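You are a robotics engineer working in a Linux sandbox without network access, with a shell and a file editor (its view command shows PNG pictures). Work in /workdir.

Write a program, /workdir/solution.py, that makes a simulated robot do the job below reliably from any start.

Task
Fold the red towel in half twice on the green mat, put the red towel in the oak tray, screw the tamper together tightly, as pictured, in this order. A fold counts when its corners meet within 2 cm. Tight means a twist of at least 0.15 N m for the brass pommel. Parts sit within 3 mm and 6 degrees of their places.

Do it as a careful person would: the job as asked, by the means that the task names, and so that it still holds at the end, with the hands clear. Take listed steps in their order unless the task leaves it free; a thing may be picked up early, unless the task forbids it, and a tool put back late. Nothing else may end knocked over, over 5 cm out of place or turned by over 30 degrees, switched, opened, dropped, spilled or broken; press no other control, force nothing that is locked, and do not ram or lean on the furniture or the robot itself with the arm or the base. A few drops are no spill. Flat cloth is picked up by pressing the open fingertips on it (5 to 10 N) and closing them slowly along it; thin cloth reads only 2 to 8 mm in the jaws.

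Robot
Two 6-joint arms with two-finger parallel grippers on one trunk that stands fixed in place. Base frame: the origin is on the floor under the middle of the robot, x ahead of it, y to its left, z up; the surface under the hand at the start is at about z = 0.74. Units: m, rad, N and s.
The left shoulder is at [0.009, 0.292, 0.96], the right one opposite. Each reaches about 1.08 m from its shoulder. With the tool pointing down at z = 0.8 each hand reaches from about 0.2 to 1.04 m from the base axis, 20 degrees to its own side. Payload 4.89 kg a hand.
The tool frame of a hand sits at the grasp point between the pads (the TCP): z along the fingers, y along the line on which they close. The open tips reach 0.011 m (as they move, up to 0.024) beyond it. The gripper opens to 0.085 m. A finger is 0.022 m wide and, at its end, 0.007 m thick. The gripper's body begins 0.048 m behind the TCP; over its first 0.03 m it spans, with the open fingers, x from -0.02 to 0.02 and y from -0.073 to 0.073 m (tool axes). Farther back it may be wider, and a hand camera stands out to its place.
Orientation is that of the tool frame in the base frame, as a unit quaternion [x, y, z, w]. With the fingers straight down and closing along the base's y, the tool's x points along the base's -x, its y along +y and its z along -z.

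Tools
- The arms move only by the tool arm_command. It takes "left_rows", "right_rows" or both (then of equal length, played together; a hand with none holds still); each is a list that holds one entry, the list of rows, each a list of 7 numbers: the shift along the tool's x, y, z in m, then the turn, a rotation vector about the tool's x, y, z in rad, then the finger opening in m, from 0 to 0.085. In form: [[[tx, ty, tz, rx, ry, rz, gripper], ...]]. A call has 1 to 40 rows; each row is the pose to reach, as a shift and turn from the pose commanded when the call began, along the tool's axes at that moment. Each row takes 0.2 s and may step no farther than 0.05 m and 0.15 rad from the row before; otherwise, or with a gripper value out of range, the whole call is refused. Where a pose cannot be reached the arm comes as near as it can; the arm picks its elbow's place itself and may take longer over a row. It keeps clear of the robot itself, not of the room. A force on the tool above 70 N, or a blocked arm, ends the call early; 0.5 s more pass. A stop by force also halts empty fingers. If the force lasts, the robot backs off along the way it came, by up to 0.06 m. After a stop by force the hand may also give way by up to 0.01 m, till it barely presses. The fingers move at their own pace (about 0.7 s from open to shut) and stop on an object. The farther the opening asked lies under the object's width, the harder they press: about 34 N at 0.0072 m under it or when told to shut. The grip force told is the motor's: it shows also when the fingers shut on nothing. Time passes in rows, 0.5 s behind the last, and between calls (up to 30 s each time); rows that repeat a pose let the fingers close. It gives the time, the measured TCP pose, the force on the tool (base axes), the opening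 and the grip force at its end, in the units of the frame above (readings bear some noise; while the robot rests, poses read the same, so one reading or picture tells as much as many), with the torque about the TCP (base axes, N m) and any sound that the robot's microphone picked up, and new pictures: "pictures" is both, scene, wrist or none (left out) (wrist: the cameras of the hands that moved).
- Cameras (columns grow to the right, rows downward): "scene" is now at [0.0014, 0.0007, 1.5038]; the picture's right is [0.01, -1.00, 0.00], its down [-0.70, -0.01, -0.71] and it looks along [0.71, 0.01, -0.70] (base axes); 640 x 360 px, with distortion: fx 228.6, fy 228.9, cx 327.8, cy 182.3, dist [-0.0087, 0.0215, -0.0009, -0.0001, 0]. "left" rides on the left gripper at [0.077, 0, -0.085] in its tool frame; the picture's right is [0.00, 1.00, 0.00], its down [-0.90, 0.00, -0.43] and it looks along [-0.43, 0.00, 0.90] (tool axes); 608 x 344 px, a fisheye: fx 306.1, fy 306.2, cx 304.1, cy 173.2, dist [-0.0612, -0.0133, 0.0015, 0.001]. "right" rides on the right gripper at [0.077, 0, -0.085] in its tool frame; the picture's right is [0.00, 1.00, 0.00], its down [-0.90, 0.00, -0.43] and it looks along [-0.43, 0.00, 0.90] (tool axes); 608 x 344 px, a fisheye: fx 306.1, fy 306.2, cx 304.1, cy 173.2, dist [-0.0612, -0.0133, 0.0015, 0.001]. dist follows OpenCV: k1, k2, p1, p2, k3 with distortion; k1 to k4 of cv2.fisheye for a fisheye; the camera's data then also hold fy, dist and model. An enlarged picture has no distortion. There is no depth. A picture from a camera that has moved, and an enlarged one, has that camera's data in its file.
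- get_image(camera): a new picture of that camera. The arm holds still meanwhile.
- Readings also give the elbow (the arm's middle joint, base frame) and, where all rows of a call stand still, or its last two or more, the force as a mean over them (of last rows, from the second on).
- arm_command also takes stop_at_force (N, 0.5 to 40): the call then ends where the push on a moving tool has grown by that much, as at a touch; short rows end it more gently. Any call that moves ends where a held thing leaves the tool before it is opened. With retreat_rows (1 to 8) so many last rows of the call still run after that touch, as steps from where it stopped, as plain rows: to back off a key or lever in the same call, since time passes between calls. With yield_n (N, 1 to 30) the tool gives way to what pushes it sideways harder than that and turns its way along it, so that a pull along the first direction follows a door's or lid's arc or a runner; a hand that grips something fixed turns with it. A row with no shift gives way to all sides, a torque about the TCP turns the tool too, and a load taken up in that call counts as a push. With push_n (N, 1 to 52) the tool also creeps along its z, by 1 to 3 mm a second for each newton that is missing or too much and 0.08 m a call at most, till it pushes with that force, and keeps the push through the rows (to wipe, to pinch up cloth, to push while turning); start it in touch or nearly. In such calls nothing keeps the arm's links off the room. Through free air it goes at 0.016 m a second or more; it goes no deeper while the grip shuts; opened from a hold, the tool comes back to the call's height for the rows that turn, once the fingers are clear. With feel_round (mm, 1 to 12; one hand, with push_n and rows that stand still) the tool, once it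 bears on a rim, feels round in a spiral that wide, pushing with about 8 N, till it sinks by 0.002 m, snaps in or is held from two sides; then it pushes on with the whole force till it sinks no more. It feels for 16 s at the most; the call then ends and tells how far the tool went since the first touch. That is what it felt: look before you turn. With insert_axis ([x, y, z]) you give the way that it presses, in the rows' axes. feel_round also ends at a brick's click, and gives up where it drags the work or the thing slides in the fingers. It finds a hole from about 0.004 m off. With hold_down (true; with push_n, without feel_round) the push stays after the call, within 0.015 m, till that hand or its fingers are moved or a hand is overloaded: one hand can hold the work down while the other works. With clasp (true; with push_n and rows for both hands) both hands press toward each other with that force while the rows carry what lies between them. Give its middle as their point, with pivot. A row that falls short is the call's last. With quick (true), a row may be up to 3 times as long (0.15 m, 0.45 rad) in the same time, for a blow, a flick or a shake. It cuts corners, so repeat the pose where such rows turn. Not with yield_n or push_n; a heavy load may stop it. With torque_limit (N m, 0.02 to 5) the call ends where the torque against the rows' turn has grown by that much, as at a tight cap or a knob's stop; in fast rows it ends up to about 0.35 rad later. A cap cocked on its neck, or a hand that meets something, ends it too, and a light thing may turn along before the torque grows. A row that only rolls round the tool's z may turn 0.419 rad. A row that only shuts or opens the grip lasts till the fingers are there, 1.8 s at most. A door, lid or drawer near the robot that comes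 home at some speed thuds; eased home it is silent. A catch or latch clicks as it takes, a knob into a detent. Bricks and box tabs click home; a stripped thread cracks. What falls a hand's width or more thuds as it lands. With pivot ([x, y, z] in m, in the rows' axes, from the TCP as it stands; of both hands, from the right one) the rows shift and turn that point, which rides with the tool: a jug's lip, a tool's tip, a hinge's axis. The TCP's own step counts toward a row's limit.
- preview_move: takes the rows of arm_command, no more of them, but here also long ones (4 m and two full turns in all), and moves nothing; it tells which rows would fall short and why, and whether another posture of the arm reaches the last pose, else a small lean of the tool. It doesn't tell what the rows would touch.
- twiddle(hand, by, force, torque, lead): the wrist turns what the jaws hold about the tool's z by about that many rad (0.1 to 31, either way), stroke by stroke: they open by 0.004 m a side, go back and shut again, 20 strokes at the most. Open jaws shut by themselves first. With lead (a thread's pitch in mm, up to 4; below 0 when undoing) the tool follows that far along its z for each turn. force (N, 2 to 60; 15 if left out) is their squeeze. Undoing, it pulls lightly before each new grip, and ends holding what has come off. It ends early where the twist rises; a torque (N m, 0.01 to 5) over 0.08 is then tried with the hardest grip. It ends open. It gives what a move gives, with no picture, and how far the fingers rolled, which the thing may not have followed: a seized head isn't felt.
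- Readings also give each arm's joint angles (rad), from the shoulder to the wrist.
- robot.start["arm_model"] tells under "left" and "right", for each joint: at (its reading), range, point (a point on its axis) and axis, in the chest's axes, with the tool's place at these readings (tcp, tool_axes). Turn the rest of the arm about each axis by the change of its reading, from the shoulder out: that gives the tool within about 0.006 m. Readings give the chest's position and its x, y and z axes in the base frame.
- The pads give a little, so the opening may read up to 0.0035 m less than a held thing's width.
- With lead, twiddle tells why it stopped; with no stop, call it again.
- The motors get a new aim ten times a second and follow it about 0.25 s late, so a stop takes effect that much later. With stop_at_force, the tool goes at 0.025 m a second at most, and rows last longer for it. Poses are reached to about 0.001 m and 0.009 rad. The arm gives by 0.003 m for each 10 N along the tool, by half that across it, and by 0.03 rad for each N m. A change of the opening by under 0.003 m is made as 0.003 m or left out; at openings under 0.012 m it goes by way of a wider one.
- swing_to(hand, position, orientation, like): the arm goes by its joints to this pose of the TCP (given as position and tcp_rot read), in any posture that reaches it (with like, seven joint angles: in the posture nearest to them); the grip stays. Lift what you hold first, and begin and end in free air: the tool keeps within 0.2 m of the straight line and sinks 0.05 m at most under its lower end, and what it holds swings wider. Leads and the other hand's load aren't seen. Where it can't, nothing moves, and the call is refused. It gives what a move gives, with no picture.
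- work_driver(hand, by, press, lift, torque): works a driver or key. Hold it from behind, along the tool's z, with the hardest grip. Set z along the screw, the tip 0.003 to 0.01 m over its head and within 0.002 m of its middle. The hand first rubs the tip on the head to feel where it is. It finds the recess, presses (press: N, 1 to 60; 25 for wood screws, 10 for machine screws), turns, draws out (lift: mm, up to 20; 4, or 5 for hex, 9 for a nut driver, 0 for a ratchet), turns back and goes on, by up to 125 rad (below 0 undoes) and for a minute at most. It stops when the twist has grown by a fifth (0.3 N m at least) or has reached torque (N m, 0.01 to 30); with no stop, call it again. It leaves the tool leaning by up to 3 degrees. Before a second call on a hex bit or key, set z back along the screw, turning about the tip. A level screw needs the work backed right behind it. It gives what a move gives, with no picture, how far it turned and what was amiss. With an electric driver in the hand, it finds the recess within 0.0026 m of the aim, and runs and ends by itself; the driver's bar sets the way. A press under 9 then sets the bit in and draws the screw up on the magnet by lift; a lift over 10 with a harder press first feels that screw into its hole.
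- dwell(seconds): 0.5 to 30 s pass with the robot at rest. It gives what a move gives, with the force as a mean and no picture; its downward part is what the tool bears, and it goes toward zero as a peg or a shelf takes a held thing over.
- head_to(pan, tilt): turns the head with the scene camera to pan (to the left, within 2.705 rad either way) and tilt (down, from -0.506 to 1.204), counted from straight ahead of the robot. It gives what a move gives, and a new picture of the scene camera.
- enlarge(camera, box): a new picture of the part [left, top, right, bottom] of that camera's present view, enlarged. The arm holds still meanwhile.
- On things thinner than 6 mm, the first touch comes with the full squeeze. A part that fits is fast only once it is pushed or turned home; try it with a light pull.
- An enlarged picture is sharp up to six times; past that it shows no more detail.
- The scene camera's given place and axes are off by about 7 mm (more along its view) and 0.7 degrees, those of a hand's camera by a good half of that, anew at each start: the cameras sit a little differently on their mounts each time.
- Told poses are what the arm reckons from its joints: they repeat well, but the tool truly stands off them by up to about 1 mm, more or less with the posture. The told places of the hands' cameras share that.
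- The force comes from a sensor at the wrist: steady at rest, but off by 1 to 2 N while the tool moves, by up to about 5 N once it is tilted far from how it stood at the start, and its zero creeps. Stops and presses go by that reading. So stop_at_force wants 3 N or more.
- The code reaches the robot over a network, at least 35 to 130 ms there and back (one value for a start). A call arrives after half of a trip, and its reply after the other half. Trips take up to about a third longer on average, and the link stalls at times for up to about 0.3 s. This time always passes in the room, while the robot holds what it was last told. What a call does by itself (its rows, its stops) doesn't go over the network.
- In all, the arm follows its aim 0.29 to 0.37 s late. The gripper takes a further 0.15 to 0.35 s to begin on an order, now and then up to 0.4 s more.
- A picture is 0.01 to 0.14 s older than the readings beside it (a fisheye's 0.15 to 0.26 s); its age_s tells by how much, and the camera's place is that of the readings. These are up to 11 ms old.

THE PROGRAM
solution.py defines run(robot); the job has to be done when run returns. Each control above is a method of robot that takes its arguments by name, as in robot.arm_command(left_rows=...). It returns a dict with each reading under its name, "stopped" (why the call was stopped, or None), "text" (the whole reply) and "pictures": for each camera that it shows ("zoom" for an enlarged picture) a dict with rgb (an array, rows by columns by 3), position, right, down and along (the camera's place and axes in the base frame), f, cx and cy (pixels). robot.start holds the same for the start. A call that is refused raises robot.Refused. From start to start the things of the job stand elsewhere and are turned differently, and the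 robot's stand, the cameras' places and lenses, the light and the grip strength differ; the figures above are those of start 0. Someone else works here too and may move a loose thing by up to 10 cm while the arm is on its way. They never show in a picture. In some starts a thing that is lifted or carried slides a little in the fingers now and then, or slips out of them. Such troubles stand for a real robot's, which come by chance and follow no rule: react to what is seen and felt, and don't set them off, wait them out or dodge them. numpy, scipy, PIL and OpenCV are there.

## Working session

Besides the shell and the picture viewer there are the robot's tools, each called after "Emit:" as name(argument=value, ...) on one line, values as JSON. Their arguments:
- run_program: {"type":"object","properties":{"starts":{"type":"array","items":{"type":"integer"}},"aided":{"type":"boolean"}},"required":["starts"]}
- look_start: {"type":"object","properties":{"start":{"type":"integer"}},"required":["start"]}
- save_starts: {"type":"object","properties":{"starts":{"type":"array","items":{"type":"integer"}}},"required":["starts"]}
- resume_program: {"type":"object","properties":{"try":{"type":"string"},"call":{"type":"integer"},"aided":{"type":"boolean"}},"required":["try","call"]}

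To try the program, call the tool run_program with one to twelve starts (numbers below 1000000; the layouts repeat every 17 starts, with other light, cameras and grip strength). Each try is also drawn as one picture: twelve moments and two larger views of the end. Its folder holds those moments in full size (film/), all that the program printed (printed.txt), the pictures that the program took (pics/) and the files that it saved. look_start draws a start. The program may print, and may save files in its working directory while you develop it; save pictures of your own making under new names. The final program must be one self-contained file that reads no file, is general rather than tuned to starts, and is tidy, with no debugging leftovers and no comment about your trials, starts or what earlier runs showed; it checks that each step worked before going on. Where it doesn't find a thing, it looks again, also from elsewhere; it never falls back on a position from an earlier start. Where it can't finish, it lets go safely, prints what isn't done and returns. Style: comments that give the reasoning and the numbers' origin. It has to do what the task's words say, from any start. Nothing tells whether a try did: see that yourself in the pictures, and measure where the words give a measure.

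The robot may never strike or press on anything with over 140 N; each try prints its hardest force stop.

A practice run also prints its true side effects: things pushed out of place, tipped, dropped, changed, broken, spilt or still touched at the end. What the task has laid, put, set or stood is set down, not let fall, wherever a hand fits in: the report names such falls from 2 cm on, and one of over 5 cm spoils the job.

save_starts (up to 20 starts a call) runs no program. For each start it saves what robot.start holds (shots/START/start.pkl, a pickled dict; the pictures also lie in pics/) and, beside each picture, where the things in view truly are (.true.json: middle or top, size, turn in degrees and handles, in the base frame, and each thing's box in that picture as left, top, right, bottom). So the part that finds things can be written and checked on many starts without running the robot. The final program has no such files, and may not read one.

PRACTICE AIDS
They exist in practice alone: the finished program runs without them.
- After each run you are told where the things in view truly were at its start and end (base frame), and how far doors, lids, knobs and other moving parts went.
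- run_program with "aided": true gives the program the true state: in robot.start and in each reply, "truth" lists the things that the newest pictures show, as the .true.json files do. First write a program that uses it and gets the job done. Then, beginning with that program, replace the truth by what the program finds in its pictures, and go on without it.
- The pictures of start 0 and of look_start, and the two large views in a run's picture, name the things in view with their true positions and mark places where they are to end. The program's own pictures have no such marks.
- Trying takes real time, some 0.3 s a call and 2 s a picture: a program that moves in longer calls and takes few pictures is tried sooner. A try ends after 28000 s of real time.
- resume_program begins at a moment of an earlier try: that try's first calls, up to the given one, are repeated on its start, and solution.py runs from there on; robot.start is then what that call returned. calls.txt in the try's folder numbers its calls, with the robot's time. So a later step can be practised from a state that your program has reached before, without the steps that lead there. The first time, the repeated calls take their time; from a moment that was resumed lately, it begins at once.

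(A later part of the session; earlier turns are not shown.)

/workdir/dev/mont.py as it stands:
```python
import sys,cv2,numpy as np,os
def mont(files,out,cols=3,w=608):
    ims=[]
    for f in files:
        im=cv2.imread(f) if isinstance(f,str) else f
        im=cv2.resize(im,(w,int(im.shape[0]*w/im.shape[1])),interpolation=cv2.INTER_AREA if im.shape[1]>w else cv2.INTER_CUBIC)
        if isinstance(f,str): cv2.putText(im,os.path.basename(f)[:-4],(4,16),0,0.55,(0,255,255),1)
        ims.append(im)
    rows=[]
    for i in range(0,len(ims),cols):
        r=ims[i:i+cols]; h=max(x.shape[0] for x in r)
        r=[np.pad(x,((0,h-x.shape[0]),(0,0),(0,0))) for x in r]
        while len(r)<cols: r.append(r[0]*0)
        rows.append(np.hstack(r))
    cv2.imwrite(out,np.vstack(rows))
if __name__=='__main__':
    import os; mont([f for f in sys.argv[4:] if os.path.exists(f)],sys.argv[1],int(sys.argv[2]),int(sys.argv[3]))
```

```bash
cd /workdir/dev; cat f_cloth.py g_spread.py
```

```text
# ---------------------------------------------------------------------------- handling cloth

TIP = 0.024     # the shut fingertips lie this far beyond the TCP


def fingertips(arms, hand):
    return arms.pos[hand] + arms.rot[hand].apply([0, 0, TIP])


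def span(arms):
    return np.linalg.norm(fingertips(arms, "left") - fingertips(arms, "right"))


def tip_pose(arms, hand, point, yaw, gap=None, lean=0.0):
    """The pose that puts the fingertips at this point."""
    rot = arms.leaning(hand, np.asarray(point) + TIP * UP, yaw, lean)
    return point - rot.apply([0, 0, TIP]), rot, gap


def finger_reach(gap):
    """How far the tips lie beyond the TCP: 0.011 m open, 0.024 m shut, on an arc in between."""
    return TIP - 0.013 * (gap / 0.085) ** 2.3


class Pinch:
    """How a hand takes an edge of cloth: one finger `depth` inside it and one just beyond it,
    closing along `inward`, with the camera turned toward `away` as far as that allows."""

    pins = 1    # the inner finger stays put while the jaws shut

    def __init__(self, cell, hand, tip, away, depth=0.034, least_nod=0.0):
        self.hand, self.edge, self.depth, self.floor, self.cost = hand, tip.xy, depth, MAT, np.inf
        self.inward, self.yaw, self.nod = tip.inward, 0.0, 0.0
        self.shift = np.zeros(2)        # where to go after a miss
        choices = []
        for skew, flip, nod in itertools.product(np.arange(-1.2, 1.21, 0.2), (0, np.pi), np.arange(least_nod, 0.7, 0.07)):
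            yaw = -SIDE[hand] * 0.8 + wrap(heading(tip.inward) + np.pi / 2 + skew + flip + SIDE[hand] * 0.8)
            clear_of_cards = cell.mat.local(tip.xy - 0.12 * bearing(yaw))[0] < cell.mat.half[0] + 0.025
            if abs(yaw + SIDE[hand] * 0.8) < 2.5 and clear_of_cards:
                choices.append((2 * abs(skew) + 2 * nod + 0.3 * (1 + bearing(yaw) @ away) ** 2, yaw, nod, skew))
        for cost, self.yaw, self.nod, skew in sorted(choices):
            self.inward = bearing(heading(tip.inward) + skew)
            if all(cell.arms.model[hand].reaches(*self.pose(lift)[:2], bend) for lift, bend in ((0, 0.3), (0.09, 0.15))):
                self.cost = cost
                break

    def over(self, xy, lift, gap, rot):
        """A nodding finger, 0.022 m wide, touches with one edge; that edge goes to the spot."""
        return at(xy, self.floor + 0.002 + lift) - rot.apply([min(0.009, 0.05 * self.nod), 0, finger_reach(gap)]), rot, gap

    def pose(self, lift=0.0):
        gap = self.depth + 0.008
        return self.over(self.edge + self.inward * (self.depth - gap / 2), lift, gap, down(self.yaw, self.nod))


class Ridge(Pinch):
    """Both fingers on the cloth, shutting evenly on a ridge that rises at the tip."""

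    pins = 0

    def pose(self, lift=0.0):
        return self.over(self.edge, lift, self.depth, down(self.yaw, self.nod))


def is_clear(mat, xy, leeway=0.0):
    """Whether a finger fits beside this point: parts may touch the mat's right rim, the tray stands 19 mm
    from its left one, and the cards 40 mm behind it."""
    local = mat.local(xy)
    return (local > [-0.012, 0.012] - mat.half - leeway).all() and (local < mat.half - [0.008, 0.004] + leeway).all()


def holds(arms, hand, least=0.0006):
    """One layer reads 1.5 mm in the jaws, a hem that is barely caught 1 mm, empty jaws under 0.4 mm."""
    return arms.gap[hand] == 0 and arms.width(hand) > least


def touch_down(arms, pose, pinches):
    """Brings the fingertips onto the cloth, gently enough to feel a part or the tray's rim in their way."""
    arms.follow({p.hand: pose(p, 0.032) for p in pinches}, settle=1)
    if arms.follow({p.hand: pose(p, 0.002) for p in pinches}, step=0.005, settle=1, stop_at_force=8)["stopped"]:
        LOG('  touched', [arms.pos[p.hand][2] - pose(p, 0)[0][2] for p in pinches])
        if max(arms.pos[p.hand][2] - pose(p, 0)[0][2] for p in pinches) > 0.016:
            raise Mishap("a finger met something beside the towel")


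def gather(arms, pinches):
    """Presses the open tips on with 7 N and shuts them slowly. The hand moves along as they shut, so
    that the inner finger pins the cloth and the outer one gathers the edge against it."""
    touch_down(arms, lambda p, lift: p.pose(lift), pinches)
    paths = {}
    for p in pinches:
        gap = arms.gap[p.hand]
        steps = np.linspace(gap, 0.014, 5)[1:]
        asked = np.r_[[gap] * 4, steps, 0, 0, 0]
        reached = np.r_[[gap] * 5, steps, 0.007, 0.003]     # the fingers lag by a row
        paths[p.hand] = [(arms.pos[p.hand] + at(p.pins * p.inward * (gap - r) / 2, 0), arms.rot[p.hand], g)
                         for g, r in zip(asked, reached)]
    arms.play(paths, push_n=7)
    arms.follow({p.hand: (arms.pos[p.hand] + 0.015 * UP, None, 0) for p in pinches}, settle=1)
    TW(arms, 'pinched')


def catch(arms, pinches, least=0.00135):
    """Tells whether all these hands got hold. A miss, or a hem barely caught, is tried again a little deeper."""
    empty = list(pinches)
    for _ in range(4):
        gather(arms, empty)
        empty = [p for p in empty if not holds(arms, p.hand, least)]
        if not empty:
            break
        for p in empty:
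            p.depth, p.edge = p.depth + 0.004, p.edge + p.shift
    return not empty


def hover(cell, pinches):
    """Brings the hands over their spots and looks again from there, since the towel may have been moved."""
    if not all(np.isfinite(p.cost) for p in pinches):
        raise Mishap("the towel lies out of reach")
    reply = cell.arms.arrive({p.hand: p.pose(0.09) for p in pinches}, settle=2, pictures="wrist")
    return [Top(cell.view(p.hand, reply["pictures"].get(p.hand)), cell.mat) for p in pinches]


def carry(arms, *waypoints, **options):
    """Moves hands that hold cloth, and checks that they still do."""
    reply = arms.follow(*waypoints, **options)
    if not all(holds(arms, h) for h in waypoints[0]):
        TW(arms, 'SLIP')
        raise Mishap("the towel slipped out of the fingers")
    if reply["stopped"] and "stop_at_force" not in options:
        TW(arms, 'STOPPED')
        raise Mishap("a hand was stopped while it carried the towel")
    return reply


def let_go(arms, hands):
    arms.follow({h: (None, None, 0.025) for h in hands}, settle=1)
    arms.follow({h: (arms.pos[h] + 0.07 * UP, None, None) for h in hands})


def iron(arms, pinches, reach=0.07):
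    """Lays curled corners flat: the inner finger pins the cloth `reach` from the corner, and the outer one
    sweeps out to it as the jaws open. That one is tilted 3 mm clear, so as not to drag the towel."""
    def pose(p, gap, lift):
        tilt = Rot.from_rotvec(0.003 / (gap + 0.007) * np.array([-p.inward[1], p.inward[0], 0]))
        return p.over(p.edge + p.inward * (reach - gap / 2), 0.001 + lift, gap, tilt * down(p.yaw, p.nod))

    asked = np.r_[[0.013] * 4, np.linspace(0.02, reach - 0.009, 7), [reach - 0.009] * 3]
    reached = np.r_[asked[0], asked[:-1]]
    try:
        arms.arrive({p.hand: pose(p, asked[0], 0.05) for p in pinches})
    except Mishap:      # out of reach: the next look tells whether it mattered
        return
    touch_down(arms, lambda p, lift: pose(p, asked[0], lift), pinches)
    arms.play({p.hand: [(*pose(p, r, 0.002)[:2], g) for g, r in zip(asked, reached)] for p in pinches}, push_n=5)
    arms.follow(*[{p.hand: (arms.pos[p.hand] + lift, None, reach - 0.005) for p in pinches}       # well up, in case cloth clings
                  for lift in ([0, 0, 0.05], [-0.04, 0, 0.15])])
    TW(arms, 'ironed')


# ---------------------------------------------------------------------------- spreading the towel
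#
# Cloth that hangs from two points and is drawn onto the table lands with its own corners trailing.
# From such a corner a hem leads to the next hold, and a towel held by a long hem lands flat.

# How blunt a corner may be. A far one curls up, and shows all its curl. A near one curls down, so the mat
# hides most of it until the towel is lifted.
BLUNT = {FAR: 0.011, NEAR: 0.009}


def hanging_length(cell, hands):
    """How far the towel hangs below the fingertips, by the head's picture. It is dark from that side,
    so it is told from the oak and the floor by red and blue together."""
    tips = [fingertips(cell.arms, h) for h in hands]
    reach, drop = 0.06 + np.linalg.norm(tips[0] - tips[-1]) / 2, np.arange(0, 0.43, 0.003)
    points = np.mean(tips, 0) + np.arange(-reach, reach, 0.003)[:, None] * at(cell.mat.axes[1], 0) - drop[:, None, None] * UP
    view = cell.head_view()
    red, blue = tints(view.sample(points), view.rgb)
    cloth = largest(morph(morph((red > 0.55) & (red + 2 * blue > 0.35), cv2.MORPH_CLOSE, 4), cv2.MORPH_OPEN, 1))
    SAVE('sheet', np.hstack([view.sample(points), view.sample(points) * cloth[..., None]]))
    return drop[cloth.any(1)].max() if cloth.sum() > 300 else 0.3


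def lay_from_two(cell, pinches):
    """Lifts the towel by two points, draws it taut, and drags it over the table's front edge onto the mat.
    The jaws reach 2 cm below a hem, and that strip would flop over. With the fingers leaning toward
    each other, as the corners' diagonals do, the hem itself is what is taut."""
    arms, mat = cell.arms, cell.mat
    left, right = (fingertips(arms, h)[:2] for h in HANDS)
    middle, half, angle = (left + right) / 2, span(arms) / 2, wrap(heading(left - right) - mat.yaw - np.pi / 2)

    def hands(along, height, lean, turned=1.0):
        """In the end side by side, with the cameras outward."""
        centre, way = middle + turned * (mat.point(along, 0.01) - middle), bearing(mat.yaw + np.pi / 2 + (1 - turned) * angle)
        poses = {}
        for p in pinches:
            side = SIDE[p.hand]
            point, yaw = at(centre + side * half * way, MAT + height), p.yaw + turned * (mat.yaw - side * np.pi / 2 - p.yaw)
            rot = Rot.from_rotvec(side * lean * at(-mat.axes[0], 0)) * tip_pose(arms, p.hand, point, yaw)[1]
            poses[p.hand] = point - rot.apply([0, 0, TIP]), rot, None
        return poses

    path = [hands(-0.06, *pose) for pose in ((0.12, 0, 0.1), (0.24, 0, 0.4), (0.32, 0.4, 0.7), (0.36, 0.9))]
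    if not arms.free(*path):
        raise Mishap("the arms would meet in lifting the towel")
    carry(arms, *path, settle=1)
    TW(arms, 'lifted')
    half = 0.215
    carry(arms, hands(-0.06, 0.36, 0.9), step=0.005, stop_at_force=3)
    half, length = min(span(arms) / 2 - 0.001, 0.167), hanging_length(cell, HANDS)
    TW(arms, 'taut'); LOG('  span', span(arms), 'length', length)
    front, end = cell.front, np.clip(length - mat.half[0], 0.08, 0.1)
    extra = max(length - 0.26, 0)       # what is longer than the mat is deep is piled up at the held end
    path = [(front - 0.13, min(length + 0.05, 0.36), 0.9), (front - 0.13, 0.05, 0.9),      # creased flaps get below the edge,
            (front - 0.04, 0.05, 0.9), (front - 0.02, 0.11, 0.9),                          # which then combs them out
            (end - 0.11 + extra, 0.11 + extra, 0.9), (end - 0.07 + 0.7 * extra, 0.07 + 1.5 * extra, 0.4), (end - 0.03, 0.025, 0), (end, 0.008, 0)]
    carry(arms, *[hands(*pose) for pose in path], step=0.04)
    TW(arms, 'laid')
    let_go(arms, HANDS)


def lay_from_one(cell, hand):
    """Lays the towel across the mat from one hand, so that its lowest corner trails."""
    arms, mat, side, other = cell.arms, cell.mat, SIDE[hand], OTHER[hand]

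    def over(across, height):
        return {hand: tip_pose(arms, hand, at(mat.point(-0.02, side * across), MAT + height), -side * 0.8)}

    LOG('  one hand', hand)
    raised = {h: at(arms.pos[h], max(arms.pos[h][2], MAT + 0.25)) for h in HANDS}
    ahead = at(max(-0.06 - mat.local(fingertips(arms, hand))[0], 0) * mat.axes[0], 0)       # first of all, over the table
    arms.follow(*[{h: (raised[h] + k * ahead, None, 0.04 * (h == other)) for h in HANDS} for k in (0, 1)])
    arms.arrive({other: arms.pose(other, at(mat.point(-0.06, -side * 0.44), MAT + 0.3), side * 0.8)})
    carry(arms, over(-0.03, 0.4), over(-0.13, 0.44), step=0.035, settle=3)
    length = hanging_length(cell, [hand])
    TW(arms, 'hangs'); LOG('  length', length)
    end = min(length - 0.13, 0.17)
    carry(arms, over(-0.13, min(length + 0.02, 0.44)), over(end, max(length - 0.3, 0) + 0.04), over(end, 0.015), step=0.035)
    let_go(arms, [hand])


def merit(top, a, b):
    """What two tips are worth as holds: best are corners at the ends of a long hem. Stripes along the
    line between them show a hem that no other layer covers; lifting a covered one twists the towel."""
    apart = np.linalg.norm(a.xy - b.xy)
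    hem = top.hem_between(a.xy, b.xy) ** 2 * np.interp(apart, [0.24, 0.29, 0.34], [0, 0.7, 1])
    return a.corner + b.corner + 3 * min(apart / LONG, 1) + 4 * hem


def choose_pair(cell, top, tips, chance):
    """The best two tips that the hands can take side by side; one behind the other, the arms would meet.
    chance() keeps a choice that leads nowhere from being repeated."""
    pairs = [(a, b) for a, b in itertools.permutations(tips, 2) if np.linalg.norm(a.xy - b.xy) > 0.16 and unit(a.xy - b.xy)[1] > 0.5]
    for a, b in sorted(pairs, key=lambda pair: chance() - merit(top, *pair))[:6]:
        pinches = [Pinch(cell, h, tip, SIDE[h] * unit(a.xy - b.xy)) for h, tip in zip(HANDS, (a, b))]
        if all(np.isfinite(p.cost) for p in pinches) and cell.arms.way(*[{p.hand: p.pose(lift) for p in pinches} for lift in (0.09, 0)]):
            LOG('  pair', a.xy, b.xy, a.corner, b.corner, 'hem', top.hem_between(a.xy, b.xy), 'cost', sum(p.cost for p in pinches), [float(round(p.yaw, 2)) for p in pinches])
            return pinches
    return None


def fetch(cell):
    """Takes the towel where it lies widest, on the mat or beside it, and lays it across the mat."""
    arms, mat = cell.arms, cell.mat
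    for across in (0, 0.25, -0.2):
        top = look_down(cell, across=across)
        room = ndimage.distance_transform_edt(top.mask).clip(0, 30) * (mat.local(top.plan.xy)[..., 0] > cell.front + 0.012)
        if top.shows_towel and not top.mask[:, [0, -1]].any():
            break
    else:
        raise Trouble("the red towel is not to be seen on the table")
    if mat.local(top.outline)[:, 1].max() > mat.half[1]:
        room *= np.abs(find_tray(cell).depth(top.plan.xy) - 0.003) > 0.028      # no finger on the tray's rim
    spot = top.plan.xy.reshape(-1, 2)[(room + 20 * mat.depth(top.plan.xy)).argmax()]
    hand = "left" if mat.local(spot)[1] > -0.05 else "right"
    ridge = Ridge(cell, hand, Tip(spot, mat.axes[1]), -mat.axes[0], 0.036)
    arms.arrive({OTHER[hand]: arms.pose(OTHER[hand], at(mat.point(-0.06, -SIDE[hand] * 0.36), MAT + 0.3))})
    arms.arrive({hand: ridge.pose(0.07)})
    arms.go(hand, *ridge.pose(), step=0.005, stop_at_force=6)
    ridge.floor += arms.pos[hand][2] - ridge.pose()[0][2]
    if not catch(arms, [ridge]):
        raise Mishap("the towel was not caught")
    lay_from_one(cell, hand)
    return -SIDE[hand] * mat.axes[1]


def open_out(cell, top, trailing, chance):
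    """One round of spreading. `trailing` is the side on which the last round left a corner; returns the next."""
    arms, mat = cell.arms, cell.mat
    tips = [tip for tip in top.tips() if is_clear(mat, tip.xy)] if top.shows_towel else []
    for tip in tips if trailing is not None else ():
        tip.corner += 0.5 * ((top.outline - tip.xy) @ trailing < 0.03).all()
    pinches = choose_pair(cell, top, tips, chance)
    MARK(top, tips, pinches or [])
    if not pinches:
        return fetch(cell)
    for p, seen in zip(pinches, hover(cell, pinches)):
        LOG('  refine', p.hand, p.edge, seen.edge_near(p.edge), 'yaw', p.yaw, 'nod', p.nod)
        edge = seen.edge_near(p.edge)
        if edge is None:
            raise Mishap("the towel is not where it was")
        p.edge = edge if is_clear(mat, edge, 0.008) else p.edge
    if not catch(arms, pinches):
        raise Mishap("the towel was not caught")
    lay_from_two(cell, pinches)
    return -mat.axes[0]


def lies_open(sheet):
    """Flat but for curled corners, and lengthwise on the mat."""
    mat = sheet.top.mat
    return (sheet.top.share > 0.93 and sheet.measures(SHORT, LONG, 0.025) and max(sheet.blunt.values()) < 0.03
            and abs(sheet.box.yaw - mat.yaw) < 0.3 and mat.depth(list(sheet.corners.values())).min() > -0.02)


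def smooth(cell, sheet):
    """The far hem was held last: it may have flopped over toward the robot, about 3 cm wide, and its corners
    curl up. Near corners mostly curl down, which sweeping does not mend, so only too blunt ones are tried."""
    def sweep(tips, reach=0.07):
        pinches = [Pinch(cell, h, tip, SIDE[h] * axes[1]) for h, tip in tips.items() if is_clear(cell.mat, tip.xy)]
        if not pinches or not all(np.isfinite(p.cost) for p in pinches):
            return sheet
        iron(cell.arms, pinches, reach)
        return Sheet(look_down(cell))

    axes = sheet.box.axes
    if sheet.top.share > 0.85 and sheet.measures(SHORT - 0.03, LONG, 0.014):
        LOG('  unflop')
        sheet = sweep({h: Tip(sheet.corners[FAR, h] + np.array([0.022, -0.035 * SIDE[h]]) @ axes, -axes[0]) for h in HANDS}, 0.085)
    elif sheet.top.share > 0.85 and sheet.measures(SHORT - 0.005, LONG - 0.035, 0.02):      # a short hem has flopped over
        LOG('  unflop side')
        for end in (FAR, NEAR):
            sheet = sweep({h: Tip(sheet.corners[end, h] + np.array([-0.04 * end, 0.022 * SIDE[h]]) @ axes, -SIDE[h] * axes[1]) for h in HANDS}, 0.085)
    for end, allowed in ((FAR, 0), (NEAR, BLUNT[NEAR])):
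        if lies_open(sheet):
            sheet = sweep({h: sheet.tip(end, h) for h in HANDS if sheet.blunt[end, h] >= allowed})
    return sheet


def spread(cell, random, setbacks):
    """After a setback the towel is laid anew even if it lies open, and by other holds, lest the same happen again."""
    trailing, leeway, best, stalled = None, 0.0, 0.0, 0
    for _ in range(25):
        top = look_down(cell)
        if top.shows_towel and not setbacks:
            sheet = smooth(cell, Sheet(top))
            top = sheet.top
            if lies_open(sheet):
                if all(blunt < BLUNT[end] + leeway for (end, _), blunt in sheet.blunt.items()):
                    return sheet
                leeway += 0.0007        # a corner may be creased for good
        if cell.arms.reply['clock'] > CAP: raise Trouble('cap')
        stalled = 0 if top.share > min(best + 0.03, 0.85) else stalled + 1
        best = max(best, top.share) if stalled else top.share
        trailing = open_out(cell, top, trailing, lambda: random.uniform(0, min(0.3 + 0.5 * (stalled + setbacks), 2.5)))
        setbacks = 0
    raise Mishap("the towel does not lie open yet")
```

```bash
cd /workdir/dev; cat h_fold.py z_run.py
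```

```text
# ---------------------------------------------------------------------------- folding
#
# A pinch from above takes one layer only. So the first fold ends with the short hems standing out
# over the table's edge, where a hand can take all layers by their faces.

OVERHANG = np.array([0.024, 0.02])     # left and right: enough for a bite, too little to hang down
ADVANCE = 0.006     # how far the lower fingertip goes in over the table


def on_lower_tip(point, rot, gap):
    """The pose that puts the tip of the lower finger, on its inner face, at this point."""
    return point - rot.apply([0, -np.sign(rot.apply([0, 1, 0])[2]) * gap / 2, finger_reach(gap)]), rot, gap


def pitched(yaw, pitch, roll):
    """Fingers pointing toward `yaw` and `pitch` below level. At a roll of +-90 degrees they are one above
    the other, with the camera to their right or left."""
    return Rot.from_rotvec(yaw * UP) * Rot.from_rotvec([0, pitch - np.pi / 2, 0]) * down(roll)


def flattest(arms, poses):
    """The least pitch at which the wrists can take these poses."""
    for pitch in np.arange(0.45, 1.0, 0.05):
        if all(arms.model[h].reaches(*pose[:2]) for both in poses(pitch) for h, pose in both.items()):
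            break
    return pitch


def hem_ridges(cell, sheet):
    """The left hand at the middle of the far hem, the right at the near one. Where the far hand has to
    lean toward the robot to reach, the near one leans too, to make room for it."""
    axes = sheet.box.axes
    far, near = (Tip((sheet.corners[end, "left"] + sheet.corners[end, "right"]) / 2 - end * 0.01 * axes[0], axes[1]) for end in (FAR, NEAR))
    left = Ridge(cell, "left", far, -axes[0], 0.04)
    for nod in max(left.nod - 0.07, 0) + np.arange(0, 0.25, 0.07):
        right = Ridge(cell, "right", near, -axes[0], 0.04, nod)
        if cell.arms.way(*[{p.hand: p.pose(lift) for p in (left, right)} for lift in (0.09, 0)]):
            break
    left.shift, right.shift = -0.005 * axes[0], 0.005 * axes[0]
    return [left, right]


def hem_places(cell, across):
    """Where the towel's near hem lies, as the mat's `along`, at these places. The head sees the hem and the
    mat's front rim in one picture, so its own error drops out."""
    mat = cell.mat
    along, columns = np.arange(-0.04, 0.09, 0.001) - mat.half[0], np.linspace(*across, 40)
    points = np.concatenate([mat.point(along[:, None], columns), np.full((len(along), 40, 1), MAT)], -1)
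    u, v = cell.head_view().pixels(points).mean((0, 1)).astype(int).tolist()
    rgb = cell.head_view([u - 48, v - 27, u + 48, v + 27]).sample(points)
    SAVE('hem', cv2.resize(rgb, (240, 130)))
    gaps = is_green(rgb).sum(0) * 0.001
    return stats.siegelslopes(gaps, columns)[0] * (across - np.mean(across)) + np.median(gaps) - mat.half[0]


def fold_hanging(cell, sheet):
    """Lifts the towel by the middles of its long hems, so that its halves hang together, turns it to face
    the robot, and draws it onto the mat. Then lays it again with the short hems just over the table's edge."""
    arms, mat, ridges = cell.arms, cell.mat, hem_ridges(cell, sheet)
    LOG('  ridges', [(float(round(p.yaw, 2)), float(round(p.nod, 2))) for p in ridges])
    if any(seen.edge_near(p.edge) is None for p, seen in zip(ridges, hover(cell, ridges))) or not catch(arms, ridges, 0.0009):
        raise Mishap("the towel's hems were not caught")
    half, (along, across) = span(arms) / 2, mat.local((fingertips(arms, "left") + fingertips(arms, "right")) / 2)

    def hands(along, height, across=0.02, turned=1.0):
        angle = sheet.box.yaw + turned * (mat.yaw + np.pi / 2 - sheet.box.yaw)
        return {p.hand: tip_pose(arms, p.hand, at(mat.point(own, across) + SIDE[p.hand] * half * bearing(angle), MAT + height),
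                                 p.yaw + angle - sheet.box.yaw) for p, own in zip(ridges, np.broadcast_to(along, 2))}

    def drape(end):
        carry(arms, hands(before, 0.2), hands(before, 0.1), hands(cell.front + 0.04, 0.045), hands(end - 0.03, 0.02), hands(end, 0.008),
              step=0.025, settle=1)

    before, end = cell.front - 0.04, 0.01 + LONG / 2 - mat.half[0]
    path = [{h: (arms.pos[h] + at(-0.01 * mat.axes[0], 0.08), None, None) for h in HANDS},
            {h: (arms.pos[h] + at(-0.06 * mat.axes[0], 0.2), None, None) for h in HANDS},
            hands(-0.12, 0.22, across, 0.33), hands(-0.14, 0.22, turned=0.67), hands(-0.14, 0.22)]
    LOG('  free', arms.free(*path))
    carry(arms, *path, step=0.03)
    half += 0.012
    carry(arms, hands(-0.14, 0.22), step=0.004, stop_at_force=3)
    half = span(arms) / 2 - 0.001
    TW(arms, 'taut')
    drape(end)
    TW(arms, 'on mat')
    lengths = np.clip(end - hem_places(cell, 0.02 + np.array([half, -half])), 0.13, 0.19)
    LOG('  lengths', lengths)
    carry(arms, hands(-0.01, 0.1), hands(cell.front + 0.05, 0.19), step=0.03)
    drape(cell.front - OVERHANG + lengths)
    TW(arms, 'laid')
    let_go(arms, HANDS)


def jaws_at_edge(cell, across, back, height, pitch, roll, gap=0.0):
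    """The pose with the lower fingertip `back` before the table's edge, pointing at it."""
    mat = cell.mat
    return on_lower_tip(at(mat.point(cell.front - back, across), MAT + height), pitched(mat.yaw, pitch, roll), gap)


def clamp(cell, hand, across, roll):
    """Takes the overhanging hems by their faces: the lower finger goes in beneath them, rises along
    the table's edge to scoop up what droops, and slides in under them before the upper one shuts."""
    arms = cell.arms

    def jaws(back, height, pitch, gap):
        return {hand: jaws_at_edge(cell, across, back, height, pitch, roll, gap)}

    low = flattest(arms, lambda pitch: [jaws(0.05, -0.03, pitch, 0.05), jaws(-ADVANCE, 0.007, pitch, 0)])
    LOG('  pitch', low)
    arms.arrive(jaws(0.06, 0.05, low + 0.2, 0.05))
    arms.follow(jaws(0.05, -0.03, low, 0.05), jaws(0.003, -0.03, low, 0.05), jaws(0.003, -0.004, low, 0.05), step=0.025)
    arms.follow(jaws(0.003, 0.007, low, 0.05), jaws(-ADVANCE, 0.007, low, 0.05), step=0.006)
    arms.follow(jaws(-ADVANCE, 0.007, low, 0), step=0.007, settle=5)
    TW(arms, 'clamped')
    return low


def fold_over(cell, strip):
    """Turns the right half over onto the left one. The right hand has the two corners by their faces, the left
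    one the end of the first crease. They stay low, so that the cloth rolls over without a kink."""
    arms, mat, axes, bite = cell.arms, cell.mat, strip.box.axes, VAR['bite']
    start, end = (mat.local(strip.corners[NEAR, h])[1] - SIDE[h] * bite for h in ("right", "left"))
    # A strip that is wedge-shaped, or whose stripes slant, swings round as it rolls over; the gains are measured.
    slant = np.clip(np.angle(strip.top.weave.sum() * np.exp(-4j * strip.box.yaw)) / 4, -0.006, 0.016)
    end -= 0.003 + 0.9 * (strip.depths[0] - strip.depths[1]) - 0.3 * slant
    short = 0.005 - 0.25 * slant
    LOG('  slant', slant, 'dd', strip.depths[0] - strip.depths[1], 'endoff', 0.003 + 0.9 * (strip.depths[0] - strip.depths[1]) - 0.3 * slant, 'short', short)
    pitch = clamp(cell, "right", start, -np.pi / 2)
    far = Pinch(cell, "left", Tip(strip.corners[FAR, "right"] - 0.012 * axes[0], axes[1]), axes[0], 0.034)
    LOG('  far', far.yaw, far.nod)
    arms.arrive({"left": far.pose(0.06)})
    if not catch(arms, [far]):
        raise Mishap("the far corner was not caught")
    held, upright = fingertips(arms, "left")[:2], arms.rot["left"]
    goal = strip.corners[FAR, "left"] - 0.012 * axes[0] - (far.depth - 0.007) * axes[1]

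    def hands(k, height, turned, back=0.0, gap=0.0):
        lean = Rot.from_rotvec(-0.7 * k * at(axes[0], 0)) * Rot.from_rotvec(k * twist * UP) * upright
        spot = at(held + k * (goal - held) + back * axes[1], MAT + height + 0.4 * back)
        return {"right": jaws_at_edge(cell, start + k * (end - start), back - ADVANCE + short * k, height, pitch, (0.98 * turned - 0.5) * np.pi, gap),
                "left": on_lower_tip(spot, lean, gap)}

    for twist in np.arange(0, 0.6, 0.05):       # the left wrist is near the end of its roll
        if arms.model["left"].reaches(*hands(1, 0.08, 1, 0.06)["left"][:2]):
            break
    LOG('  twist', twist)
    path = [hands(*p) for p in ((0, 0.02, 0.1), (0.1, 0.04, 0.45), (0.3, 0.05, 0.85), (0.6, 0.045, 1), (0.85, 0.035, 1), (1, 0.012, 1))]
    LOG('  free', arms.free(*path))
    carry(arms, *path, step=0.025, settle=1)
    TW(arms, 'over')
    arms.follow(hands(1, 0.012, 1, 0, 0.022), step=0.005, settle=2)
    TW(arms, 'open')
    arms.follow(hands(1, 0.012, 1, 0.04, 0.022), step=0.01)
    arms.follow(hands(1, 0.08, 1, 0.06, 0.022))
    TW(arms, 'free')
    iron(arms, [Pinch(cell, "left", Tip(strip.corners[FAR, "left"] - 0.015 * axes[0], -axes[1]), -axes[0])])


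def carry_to_tray(cell, packet, tray):
    """Takes all four hems by their faces, draws the folded towel wholly onto the mat, and from there lays
    it in the tray. Hanging from its hems it keeps its folds; it lands with its first crease at the far end.
    The hold lies nearer to the corners than to the second crease, since loose corners would flop under."""
    arms, mat = cell.arms, cell.mat
    across = mat.local(packet.corners[NEAR, "left"])[1] - VAR['inset']
    off = across - mat.local(packet.box.centre)[1]
    low = clamp(cell, "left", across, np.pi / 2)
    if not holds(arms, "left", 0.0033):     # four layers read 3.5 mm or more, and each makes 0.8 mm
        raise Mishap("not all four layers were caught")

    def hand(place, along, height, pitch, aside=-0.012, bank=0.0, gap=0):
        """A bank lowers the side with the corners."""
        rot = Rot.from_rotvec(-bank * at(place.axes[0], 0)) * pitched(place.yaw, pitch, np.pi / 2)
        return {"left": on_lower_tip(at(place.point(along, off + aside), height + (TRAY_FLOOR if place is tray else MAT)), rot, gap)}

    def steps(tag, *path, **options):
        if not VAR.get('trace'):
            return carry(arms, *path, **options)
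        for k, w in enumerate(path):
            reply = carry(arms, w, **options); TW(arms, tag + 'abcdefg'[k])
            if VAR['trace'] > 1: wzoom(cell, 'right', fingertips(arms, 'left') - 0.03 * UP, 70, tag)
        return reply

    def lay(place, *poses):
        """The hand first drifts to the left, which draws out the sagging side with the second crease. In the end it
        sweeps to the right with the corners on the ground, which draws out the lowest one if it hangs down.
        The pitch keeps the lower knuckle off the table and the tray's rim."""
        steps('lay', *[hand(place, *pose) for pose in ((0.08, 0.16, 1.1), (0.04, 0.1, 1.0), *poses)], step=0.02, settle=1)
        TW(arms, 'laid')
        arms.follow(hand(place, *poses[-1], gap=0.02), step=0.012, settle=2)
        TW(arms, 'open')

    spot, landed = Rectangle(mat.point(-0.03, across - off), TRAY, mat.yaw), (-0.064, 0.014, 0.85, 0)
    steps('lift', *[{"left": jaws_at_edge(cell, across, back, height, pitch, np.pi / 2)} for back, height, pitch in (
        (-ADVANCE, 0.022, low), (-0.02, 0.06, low), (-0.07, 0.14, 0.8))], hand(spot, 0.02, 0.22, 1.1), hand(spot, 0.08, 0.21, 1.1), step=0.025, settle=1)
    TW(arms, 'hangs')
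    lay(spot, (-0.022, 0.045, 0.9, -0.005), landed)
    arms.follow(hand(spot, *landed), step=0.007, settle=4)
    TW(arms, 'shut')
    reply = steps('lift', hand(spot, -0.04, 0.12, 1.0), hand(spot, 0.03, 0.23, 1.1), hand(tray, 0.08, 0.23, 1.1), step=0.025, settle=2, pictures="wrist")
    TW(arms, 'over tray')
    seen = fit_tray(cell.view("left", reply["pictures"]["left"]), tray.centre, 0.12)
    if seen and np.linalg.norm(seen.centre - tray.centre) > 0.012:      # somebody has moved it
        tray = seen
        carry(arms, hand(tray, 0.08, 0.23, 1.1), step=0.025, settle=2)
    lay(tray, *VAR['lay'])
    arms.follow(*[hand(tray, *pose, 0.02) for pose in VAR['out']], step=0.015)
    TW(arms, 'free')


def put_down(cell):
    """After a mishap: a hand that still holds the towel lays it on the mat, and the hands rise clear."""
    arms = cell.arms
    holding = [h for h in HANDS if holds(arms, h)]
    if holding:
        with contextlib.suppress(Mishap):
            return lay_from_one(cell, holding[0])
    let_go(arms, HANDS)


def check_in_tray(cell):
    """Still a quarter of the open towel, and all of it within the tray's walls."""
    tray = find_tray(cell)
    top = Top(cell.view("left"), cell.mat, cell.mat.local(tray.centre)[1], tray)
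    KEEP(cell, top); wzoom(cell, 'left', at(tray.centre, MAT), 100, 'w')
    packet = Sheet(top)
    if not packet.measures(LONG / 2, SHORT / 2, 0.022) or tray.depth(top.outline).min() < 0.002:
        raise Mishap("the towel does not lie folded in the tray")
    return packet, tray


def smooth_top_corner(cell, packet, tray):
    """The jaws may have turned up the top layer's corner. The finger needs 1 cm beside it."""
    tip = packet.tip(NEAR, "left")
    tip.xy = tip.xy + tip.inward * max(0.016 - tray.depth(tip.xy), 0) * np.sqrt(2)
    pinch = Pinch(cell, "left", tip, -packet.box.axes[0])
    pinch.floor = TRAY_FLOOR + 0.003
    LOG('  room', tray.depth(tip.xy), pinch.yaw, pinch.nod)
    if np.isfinite(pinch.cost):
        iron(cell.arms, [pinch])


def fold_towel(cell):
    """Each stage is measured before the next; whatever went wrong, the towel is spread anew."""
    random = np.random.default_rng(0)
    for setbacks in range(12):
        try:
            fold_hanging(cell, spread(cell, random, setbacks))
            strip = Sheet(look_down(cell, -0.1))
            if not strip.measures(LONG / 2, SHORT, 0.015) or np.ptp(strip.depths) > 0.008:
                raise Mishap("the first fold is askew")
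            fold_over(cell, strip)
            packet = Sheet(look_down(cell, -0.1)); wzoom(cell, 'left', at(packet.box.centre, MAT), 75, 'w')
            if not packet.measures(LONG / 2, SHORT / 2, 0.015) or max(packet.top_layer_off(), packet.blunt[NEAR, "left"]) > 0.018:
                raise Mishap("the second fold is askew")
            carry_to_tray(cell, packet, find_tray(cell))
            smooth_top_corner(cell, *check_in_tray(cell))
            check_in_tray(cell)
            TW(cell.arms, 'END')
            return
        except Mishap as mishap:
            print(f"{mishap}; trying again")
            LOG('MISHAP', mishap)
            put_down(cell)
    raise Trouble("too many attempts at the towel went wrong")


# ---------------------------------------------------------------------------- the job

def let_go_safely(cell):
    """A hand that holds something goes straight down till it touches, at most to the table, before it opens."""
    arms = cell.arms
    for hand in HANDS:
        if holds(arms, hand):
            arms.go(hand, arms.pos[hand] - (fingertips(arms, hand)[2] - MAT - 0.005) * UP, step=0.005, stop_at_force=5)
        arms.go(hand, gap=min(arms.width(hand) + 0.025, 0.085), settle=2)
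        arms.go(hand, at(arms.pos[hand], max(arms.pos[hand][2], MAT + 0.2)))


def run(robot):
    cell = Cell(robot)
    undone = ["the towel is not folded and in the tray", "the tamper is not screwed together"]
    try:
        cell.survey()
        fold_towel(cell)
        undone.pop(0)
        Tamper(cell).build()
        LOG('DONE', cell.arms.reply['clock'])
        print("Done: the towel lies folded in the tray, and the tamper is tight.")
    except (Trouble, robot.Refused) as trouble:
        LOG('TROUBLE', trouble)
        with contextlib.suppress(robot.Refused):
            let_go_safely(cell)
        print(f"Not finished, because {trouble}: {' and '.join(undone)}.")
```

```bash
cd /workdir/runs; cut -c1-260 086_start206/log.txt | head -90
```

```text
rim [143, 138, 145, 140, 155, 152] [0.258, 0.642, 1.119]
mat [0.844, 0.005] [0.299, 0.429] 0.005 front -0.174 true {'name': 'green mat', 'top': [0.845, 0.005, 0.742], 'size': [0.424, 0.294], 'yaw': -90.0}
mount [2.237, 2.529, -4.192, 3.437, -2.112, -10.175] [-2.418, 1.741, -10.213, -2.52, 1.329, -11.917] [0.0, 0.0, 0.0, 0.353, -8.245, 0.441]
rough [0.83, 0.004] [0.284, 0.416] [0.848, 0.002] [0.304, 0.428]
[14s] look [[810,41,744],[916,-17,745],[929,5,747],[796,152,743]] 0.2 [112,26,121,198,124,207] w 85.1 39.5 
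  sheet 0.208 box [110, 242] 0.23 d [103, 83] w [264, 257] [757, 205] 60 [870, -32] 1 [856, 175] 7 [947, -65] 39
  pair [0.823, 0.188] [0.927, -0.031] 0.058 0.93 hem 0.342 cost 0.626 [0.15, 1.06]
  refine left [0.823, 0.188] [0.825, 0.183] yaw 0.149 nod 0.0
  refine right [0.927, -0.031] [0.921, -0.022] yaw 1.055 nod 0.21
[26s] pinched [[812,43,745],[913,-24,758],[934,10,743],[800,152,746]] 0.19 [110,43,122,195,126,209] w 2.9 1.5 
[30s] lifted [[807,81,917],[814,-87,1096],[823,-15,949],[814,91,1076]] 0.23 [159,164,246,166,102,179] w 2.9 1.5 
[35s] taut [[817,104,932],[813,-173,1098],[832,-2,1043],[819,179,1081]] 0.25 [167,181,323,185,154,352] w 2.9 1.5 STOP stopped in row 19 (right hand): the force on the tool changed by as much as was asked; the commanded
  span 0.331 length 0.144
[42s] laid [[761,83,743],[952,-161,773],[916,-6,743],[903,186,744]] 0.39 [175,162,311,192,179,352] w 3.2 1.5 
[48s] look [[761,83,743],[966,-155,772],[916,-6,743],[904,187,744]] 0.4 [177,160,315,193,179,349] w 85.1 39.5 
  sheet 0.441 box [214, 341] 0.62 d [241, 283] w [455, 324] [758, 83] 1 [985, -311] 139 [962, 212] 27 [1128, -66] 162
  pair [0.76, 0.082] [0.984, -0.169] 1.5 0.0 hem 0.66 cost 0.716 [-1.65, 1.09]
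  refine left [0.76, 0.082] [0.761, 0.082] yaw -1.65 nod 0.0
  refine right [0.984, -0.169] None yaw 1.086 nod 0.28
MISHAP the towel is not where it was
[58s] look [[761,83,743],[966,-155,772],[916,-6,743],[904,187,744]] 0.4 [177,160,315,193,179,349] w 85.1 39.5 
  pair [0.76, 0.081] [0.984, -0.168] 1.0 0.0 hem 0.617 cost 0.692 [-1.65, 1.16]
  refine left [0.76, 0.081] [0.761, 0.082] yaw -1.649 nod 0.0
  refine right [0.984, -0.168] None yaw 1.16 nod 0.28
MISHAP the towel is not where it was
[68s] look [[761,83,743],[966,-155,772],[916,-6,743],[904,187,744]] 0.4 [177,160,315,193,179,349] w 85.1 39.5 
  pair [0.759, 0.081] [0.983, -0.17] 1.0 0.0 hem 0.623 cost 0.711 [-1.64, 1.09]
  refine left [0.759, 0.081] [0.761, 0.082] yaw -1.636 nod 0.0
  refine right [0.983, -0.17] None yaw 1.094 nod 0.28
MISHAP the towel is not where it was
[78s] look [[761,83,743],[966,-155,772],[916,-6,743],[904,187,744]] 0.4 [177,160,315,193,179,349] w 85.1 39.5 
  pair [0.76, 0.081] [0.984, -0.169] 1.0 0.0 hem 0.625 cost 0.721 [-1.64, 1.07]
  refine left [0.76, 0.081] [0.761, 0.081] yaw -1.635 nod 0.0
  refine right [0.984, -0.169] None yaw 1.069 nod 0.28
MISHAP the towel is not where it was
[87s] look [[761,83,743],[966,-155,772],[916,-6,743],[904,187,744]] 0.4 [177,160,315,193,179,349] w 85.1 39.5 
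  pair [0.759, 0.081] [0.983, -0.17] 1.0 0.0 hem 0.651 cost 0.712 [-1.64, 1.09]
  refine left [0.759, 0.081] [0.761, 0.082] yaw -1.645 nod 0.0
  refine right [0.983, -0.17] None yaw 1.093 nod 0.28
MISHAP the towel is not where it was
[97s] look [[761,83,743],[966,-155,772],[916,-6,743],[904,187,744]] 0.4 [177,160,315,193,179,349] w 85.1 39.5 
  pair [0.76, 0.082] [0.983, -0.169] 1.0 0.0 hem 0.656 cost 0.707 [-1.65, 1.11]
  refine left [0.76, 0.082] [0.761, 0.082] yaw -1.652 nod 0.0
  refine right [0.983, -0.169] None yaw 1.111 nod 0.28
MISHAP the towel is not where it was
[107s] look [[761,83,743],[966,-155,772],[916,-6,743],[904,187,744]] 0.4 [177,160,315,193,179,349] w 85.1 39.5 
  pair [0.76, 0.082] [0.983, -0.169] 1.0 0.0 hem 0.619 cost 0.708 [-1.67, 1.11]
  refine left [0.76, 0.082] [0.761, 0.082] yaw -1.667 nod 0.0
  refine right [0.983, -0.169] None yaw 1.111 nod 0.28
MISHAP the towel is not where it was
[117s] look [[761,83,743],[966,-155,772],[916,-6,743],[904,187,744]] 0.4 [177,160,315,193,179,349] w 85.1 39.5 
  pair [0.76, 0.081] [0.983, -0.17] 1.0 0.0 hem 0.621 cost 0.712 [-1.65, 1.09]
  refine left [0.76, 0.081] [0.761, 0.082] yaw -1.646 nod 0.0
  refine right [0.983, -0.17] None yaw 1.093 nod 0.28
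MISHAP the towel is not where it was
[127s] look [[761,83,743],[966,-155,772],[916,-6,743],[904,187,744]] 0.4 [177,160,315,193,179,349] w 84.7 39.5 
  pair [0.76, 0.081] [0.983, -0.169] 1.0 0.0 hem 0.641 cost 0.699 [-1.64, 1.13]
  refine left [0.76, 0.081] [0.761, 0.082] yaw -1.644 nod 0.0
  refine right [0.983, -0.169] None yaw 1.131 nod 0.28
MISHAP the towel is not where it was
[138s] look [[761,83,743],[966,-155,772],[916,-6,743],[904,187,744]] 0.4 [177,160,315,193,179,349] w 85.1 39.5 
  pair [0.76, 0.082] [0.984, -0.169] 1.0 0.0 hem 0.627 cost 0.709 [-1.66, 1.11]
  refine left [0.76, 0.082] [0.761, 0.082] yaw -1.657 nod 0.0
  refine right [0.984, -0.169] None yaw 1.106 nod 0.28
MISHAP the towel is not where it was
[148s] look [[761,83,743],[966,-155,772],[916,-6,743],[904,187,744]] 0.4 [177,160,315,193,179,349] w 85.1 39.5 
  pair [0.759, 0.082] [0.984, -0.168] 1.0 0.0 hem 0.675 cost 0.698 [-1.66, 1.14]
  refine left [0.759, 0.082] [0.761, 0.082] yaw -1.659 nod 0.0
  refine right [0.984, -0.168] None yaw 1.143 nod 0.28
MISHAP the towel is not where it was
[158s] look [[761,83,743],[966,-155,772],[916,-6,743],[904,187,744]] 0.4 [177,160,315,193,179,349] w 85.1 39.5 
  pair [0.759, 0.081] [0.983, -0.169] 1.0 0.0 hem 0.624 cost 0.709 [-1.65, 1.1]
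  refine left [0.759, 0.081] [0.761, 0.081] yaw -1.649 nod 0.0
  refine right [0.983, -0.169] None yaw 1.103 nod 0.28
MISHAP the towel is not where it was
TROUBLE too many attempts at the towel went wrong
```

```bash
cd /workdir/runs; for s in 197 205 210 185; do echo == $s; grep -nE "MISHAP|SLIP|HARDSTOP|STOPPED|TROUBLE|END|DONE" 086_start$s/log.txt | cut -c1-230; done; grep HARDSTOP 086_start201/log.txt
```

```text
== 197
82:[281s] SLIP [[742,-184,743],[710,141,744],[940,154,743],[939,-134,754]] 0.85 [204,230,327,288,392,358] w 0.0 2.5 STOP stopped in row 33 (left hand): the held thing left the tool; the commanded pose is now the measured 
83:MISHAP the towel slipped out of the fingers
141:MISHAP the second fold is askew
213:MISHAP the second fold is askew
215:TROUBLE cap
== 205
49:MISHAP the first fold is askew
149:MISHAP the first fold is askew
198:MISHAP the second fold is askew
204:HARDSTOP 698.5 stopped in row 8 (right hand): the force on the tool passed its limit at 80 N (the readings are from after the stop) (hand on the other arm); the comm
205:[698s] STOPPED [[680,54,856],[712,51,841],[676,86,885],[683,80,889]] 0.2 [42,67,35,10,43,63] w 2.4 3.1 STOP stopped in row 8 (right hand): the force on the tool passed its limit at 80 N (the readings are from
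206:MISHAP a hand was stopped while it carried the towel
231:TROUBLE cap
== 210
124:MISHAP the towel does not lie folded in the tray
147:[532s] SLIP [[798,-13,752],[765,-98,881],[785,-97,1111],[841,-91,778]] 0.12 [93,231,158,338,369,128] w 0.0 1.6 STOP stopped in row 13 (left hand): the force on the tool changed by as much as was asked; the commanded 
148:MISHAP the towel slipped out of the fingers
186:[691s] SLIP [[647,-81,708],[690,-29,746],[684,-175,828],[692,-149,818]] 0.15 [137,168,77,29,157,140] w 0.0 2.4 STOP stopped in row 20 (left hand): the held thing left the tool; the commanded pose is now the measured 
187:MISHAP the towel slipped out of the fingers
212:TROUBLE cap
== 185
78:MISHAP the towel does not lie folded in the tray
116:[408s] SLIP [[699,-245,906],[645,-387,835],[721,-187,814],[686,-153,1102]] 0.2 [217,215,168,292,111,357] w 0.3 2.3 STOP stopped in row 9 (right hand): the force on the tool changed by as much as was asked; the commanded 
117:MISHAP the towel slipped out of the fingers
167:[572s] SLIP [[678,184,746],[652,264,896],[685,186,1101],[674,240,772]] 0.11 [62,222,172,334,355,128] w 2.0 0.0 STOP stopped in row 8 (right hand): the force on the tool changed by as much as was asked; the commanded 
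168:MISHAP the towel slipped out of the fingers
188:[640s] SLIP [[619,-209,915],[742,-218,751],[628,-120,809],[687,-148,1105]] 0.16 [211,161,205,303,139,365] w 0.0 2.3 STOP stopped in row 14 (right hand): the force on the tool changed by as much as was asked; the commanded
189:MISHAP the towel slipped out of the fingers
227:TROUBLE cap
HARDSTOP 1264.2 stopped in row 1 (right hand): the force on the tool passed its limit at 70 N (the readings are from after the stop); the commanded pose is now the me
```

```bash
cd /workdir/runs/086_start206; ls; ls pics | head -30; python3 ../../dev/mont.py /workdir/m.png 2 500 d*_top.jpg 2>/dev/null; python3 ../../dev/mont.py /workdir/m.png 2 450 $(ls d*_top.jpg | head -2)
```

```text
calls.txt
d001_top.jpg
d002_sheet.jpg
d003_top.jpg
d004_top.jpg
d005_top.jpg
d006_top.jpg
d007_top.jpg
d008_top.jpg
d009_top.jpg
d010_top.jpg
d011_top.jpg
d012_top.jpg
d013_top.jpg
d014_top.jpg
film
film.png
k001.png
k001.txt
k003.png
k003.txt
k004.png
k004.txt
k005.png
k005.txt
k006.png
k006.txt
k007.png
k007.txt
k008.png
k008.txt
k009.png
k009.txt
k010.png
k010.txt
k011.png
k011.txt
k012.png
k012.txt
k013.png
k013.txt
k014.png
k014.txt
log.txt
pics
printed.txt
solution.py
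000_left.json
000_left.png
000_right.json
000_right.png
000_scene.json
000_scene.png
001_left.json
001_left.png
001_right.json
001_right.png
003_left.json
003_left.png
003_right.json
003_right.png
004_left.json
004_left.png
004_right.json
004_right.png
008_left.json
008_left.png
011_left.json
011_left.png
011_right.json
011_right.png
022_scene.json
022_scene.png
030_left.json
030_left.png
033_left.json
033_left.png
```

View /workdir/m.png

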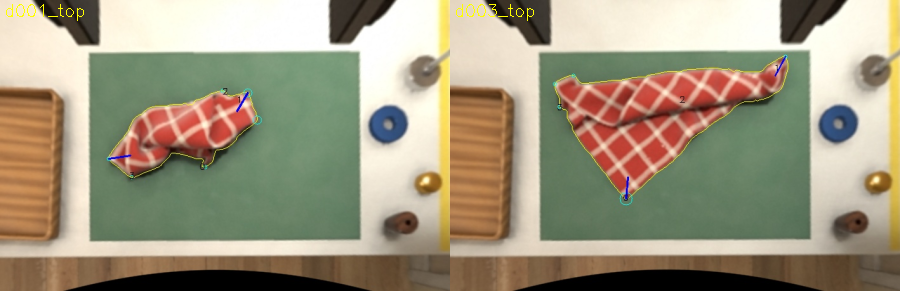

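```bash
cd /workdir/runs/086_start206; python3 ../../dev/mont.py /workdir/m.png 2 500 pics/033_right.png pics/030_left.png; cat pics/033_right.json | head -c 600
```

```text
{"position": [0.9288, -0.2477, 0.9158], "right": [-0.8852, 0.4652, -0.0012], "down": [0.3458, 0.6599, 0.6671], "along": [0.3111, 0.59, -0.745], "f": 306.1, "cx": 304.1, "cy": 173.2, "fy": 306.2, "dist": [-0.0612, -0.0133, 0.0015, 0.001], "model": "fisheye", "age_s": 0.162}
```

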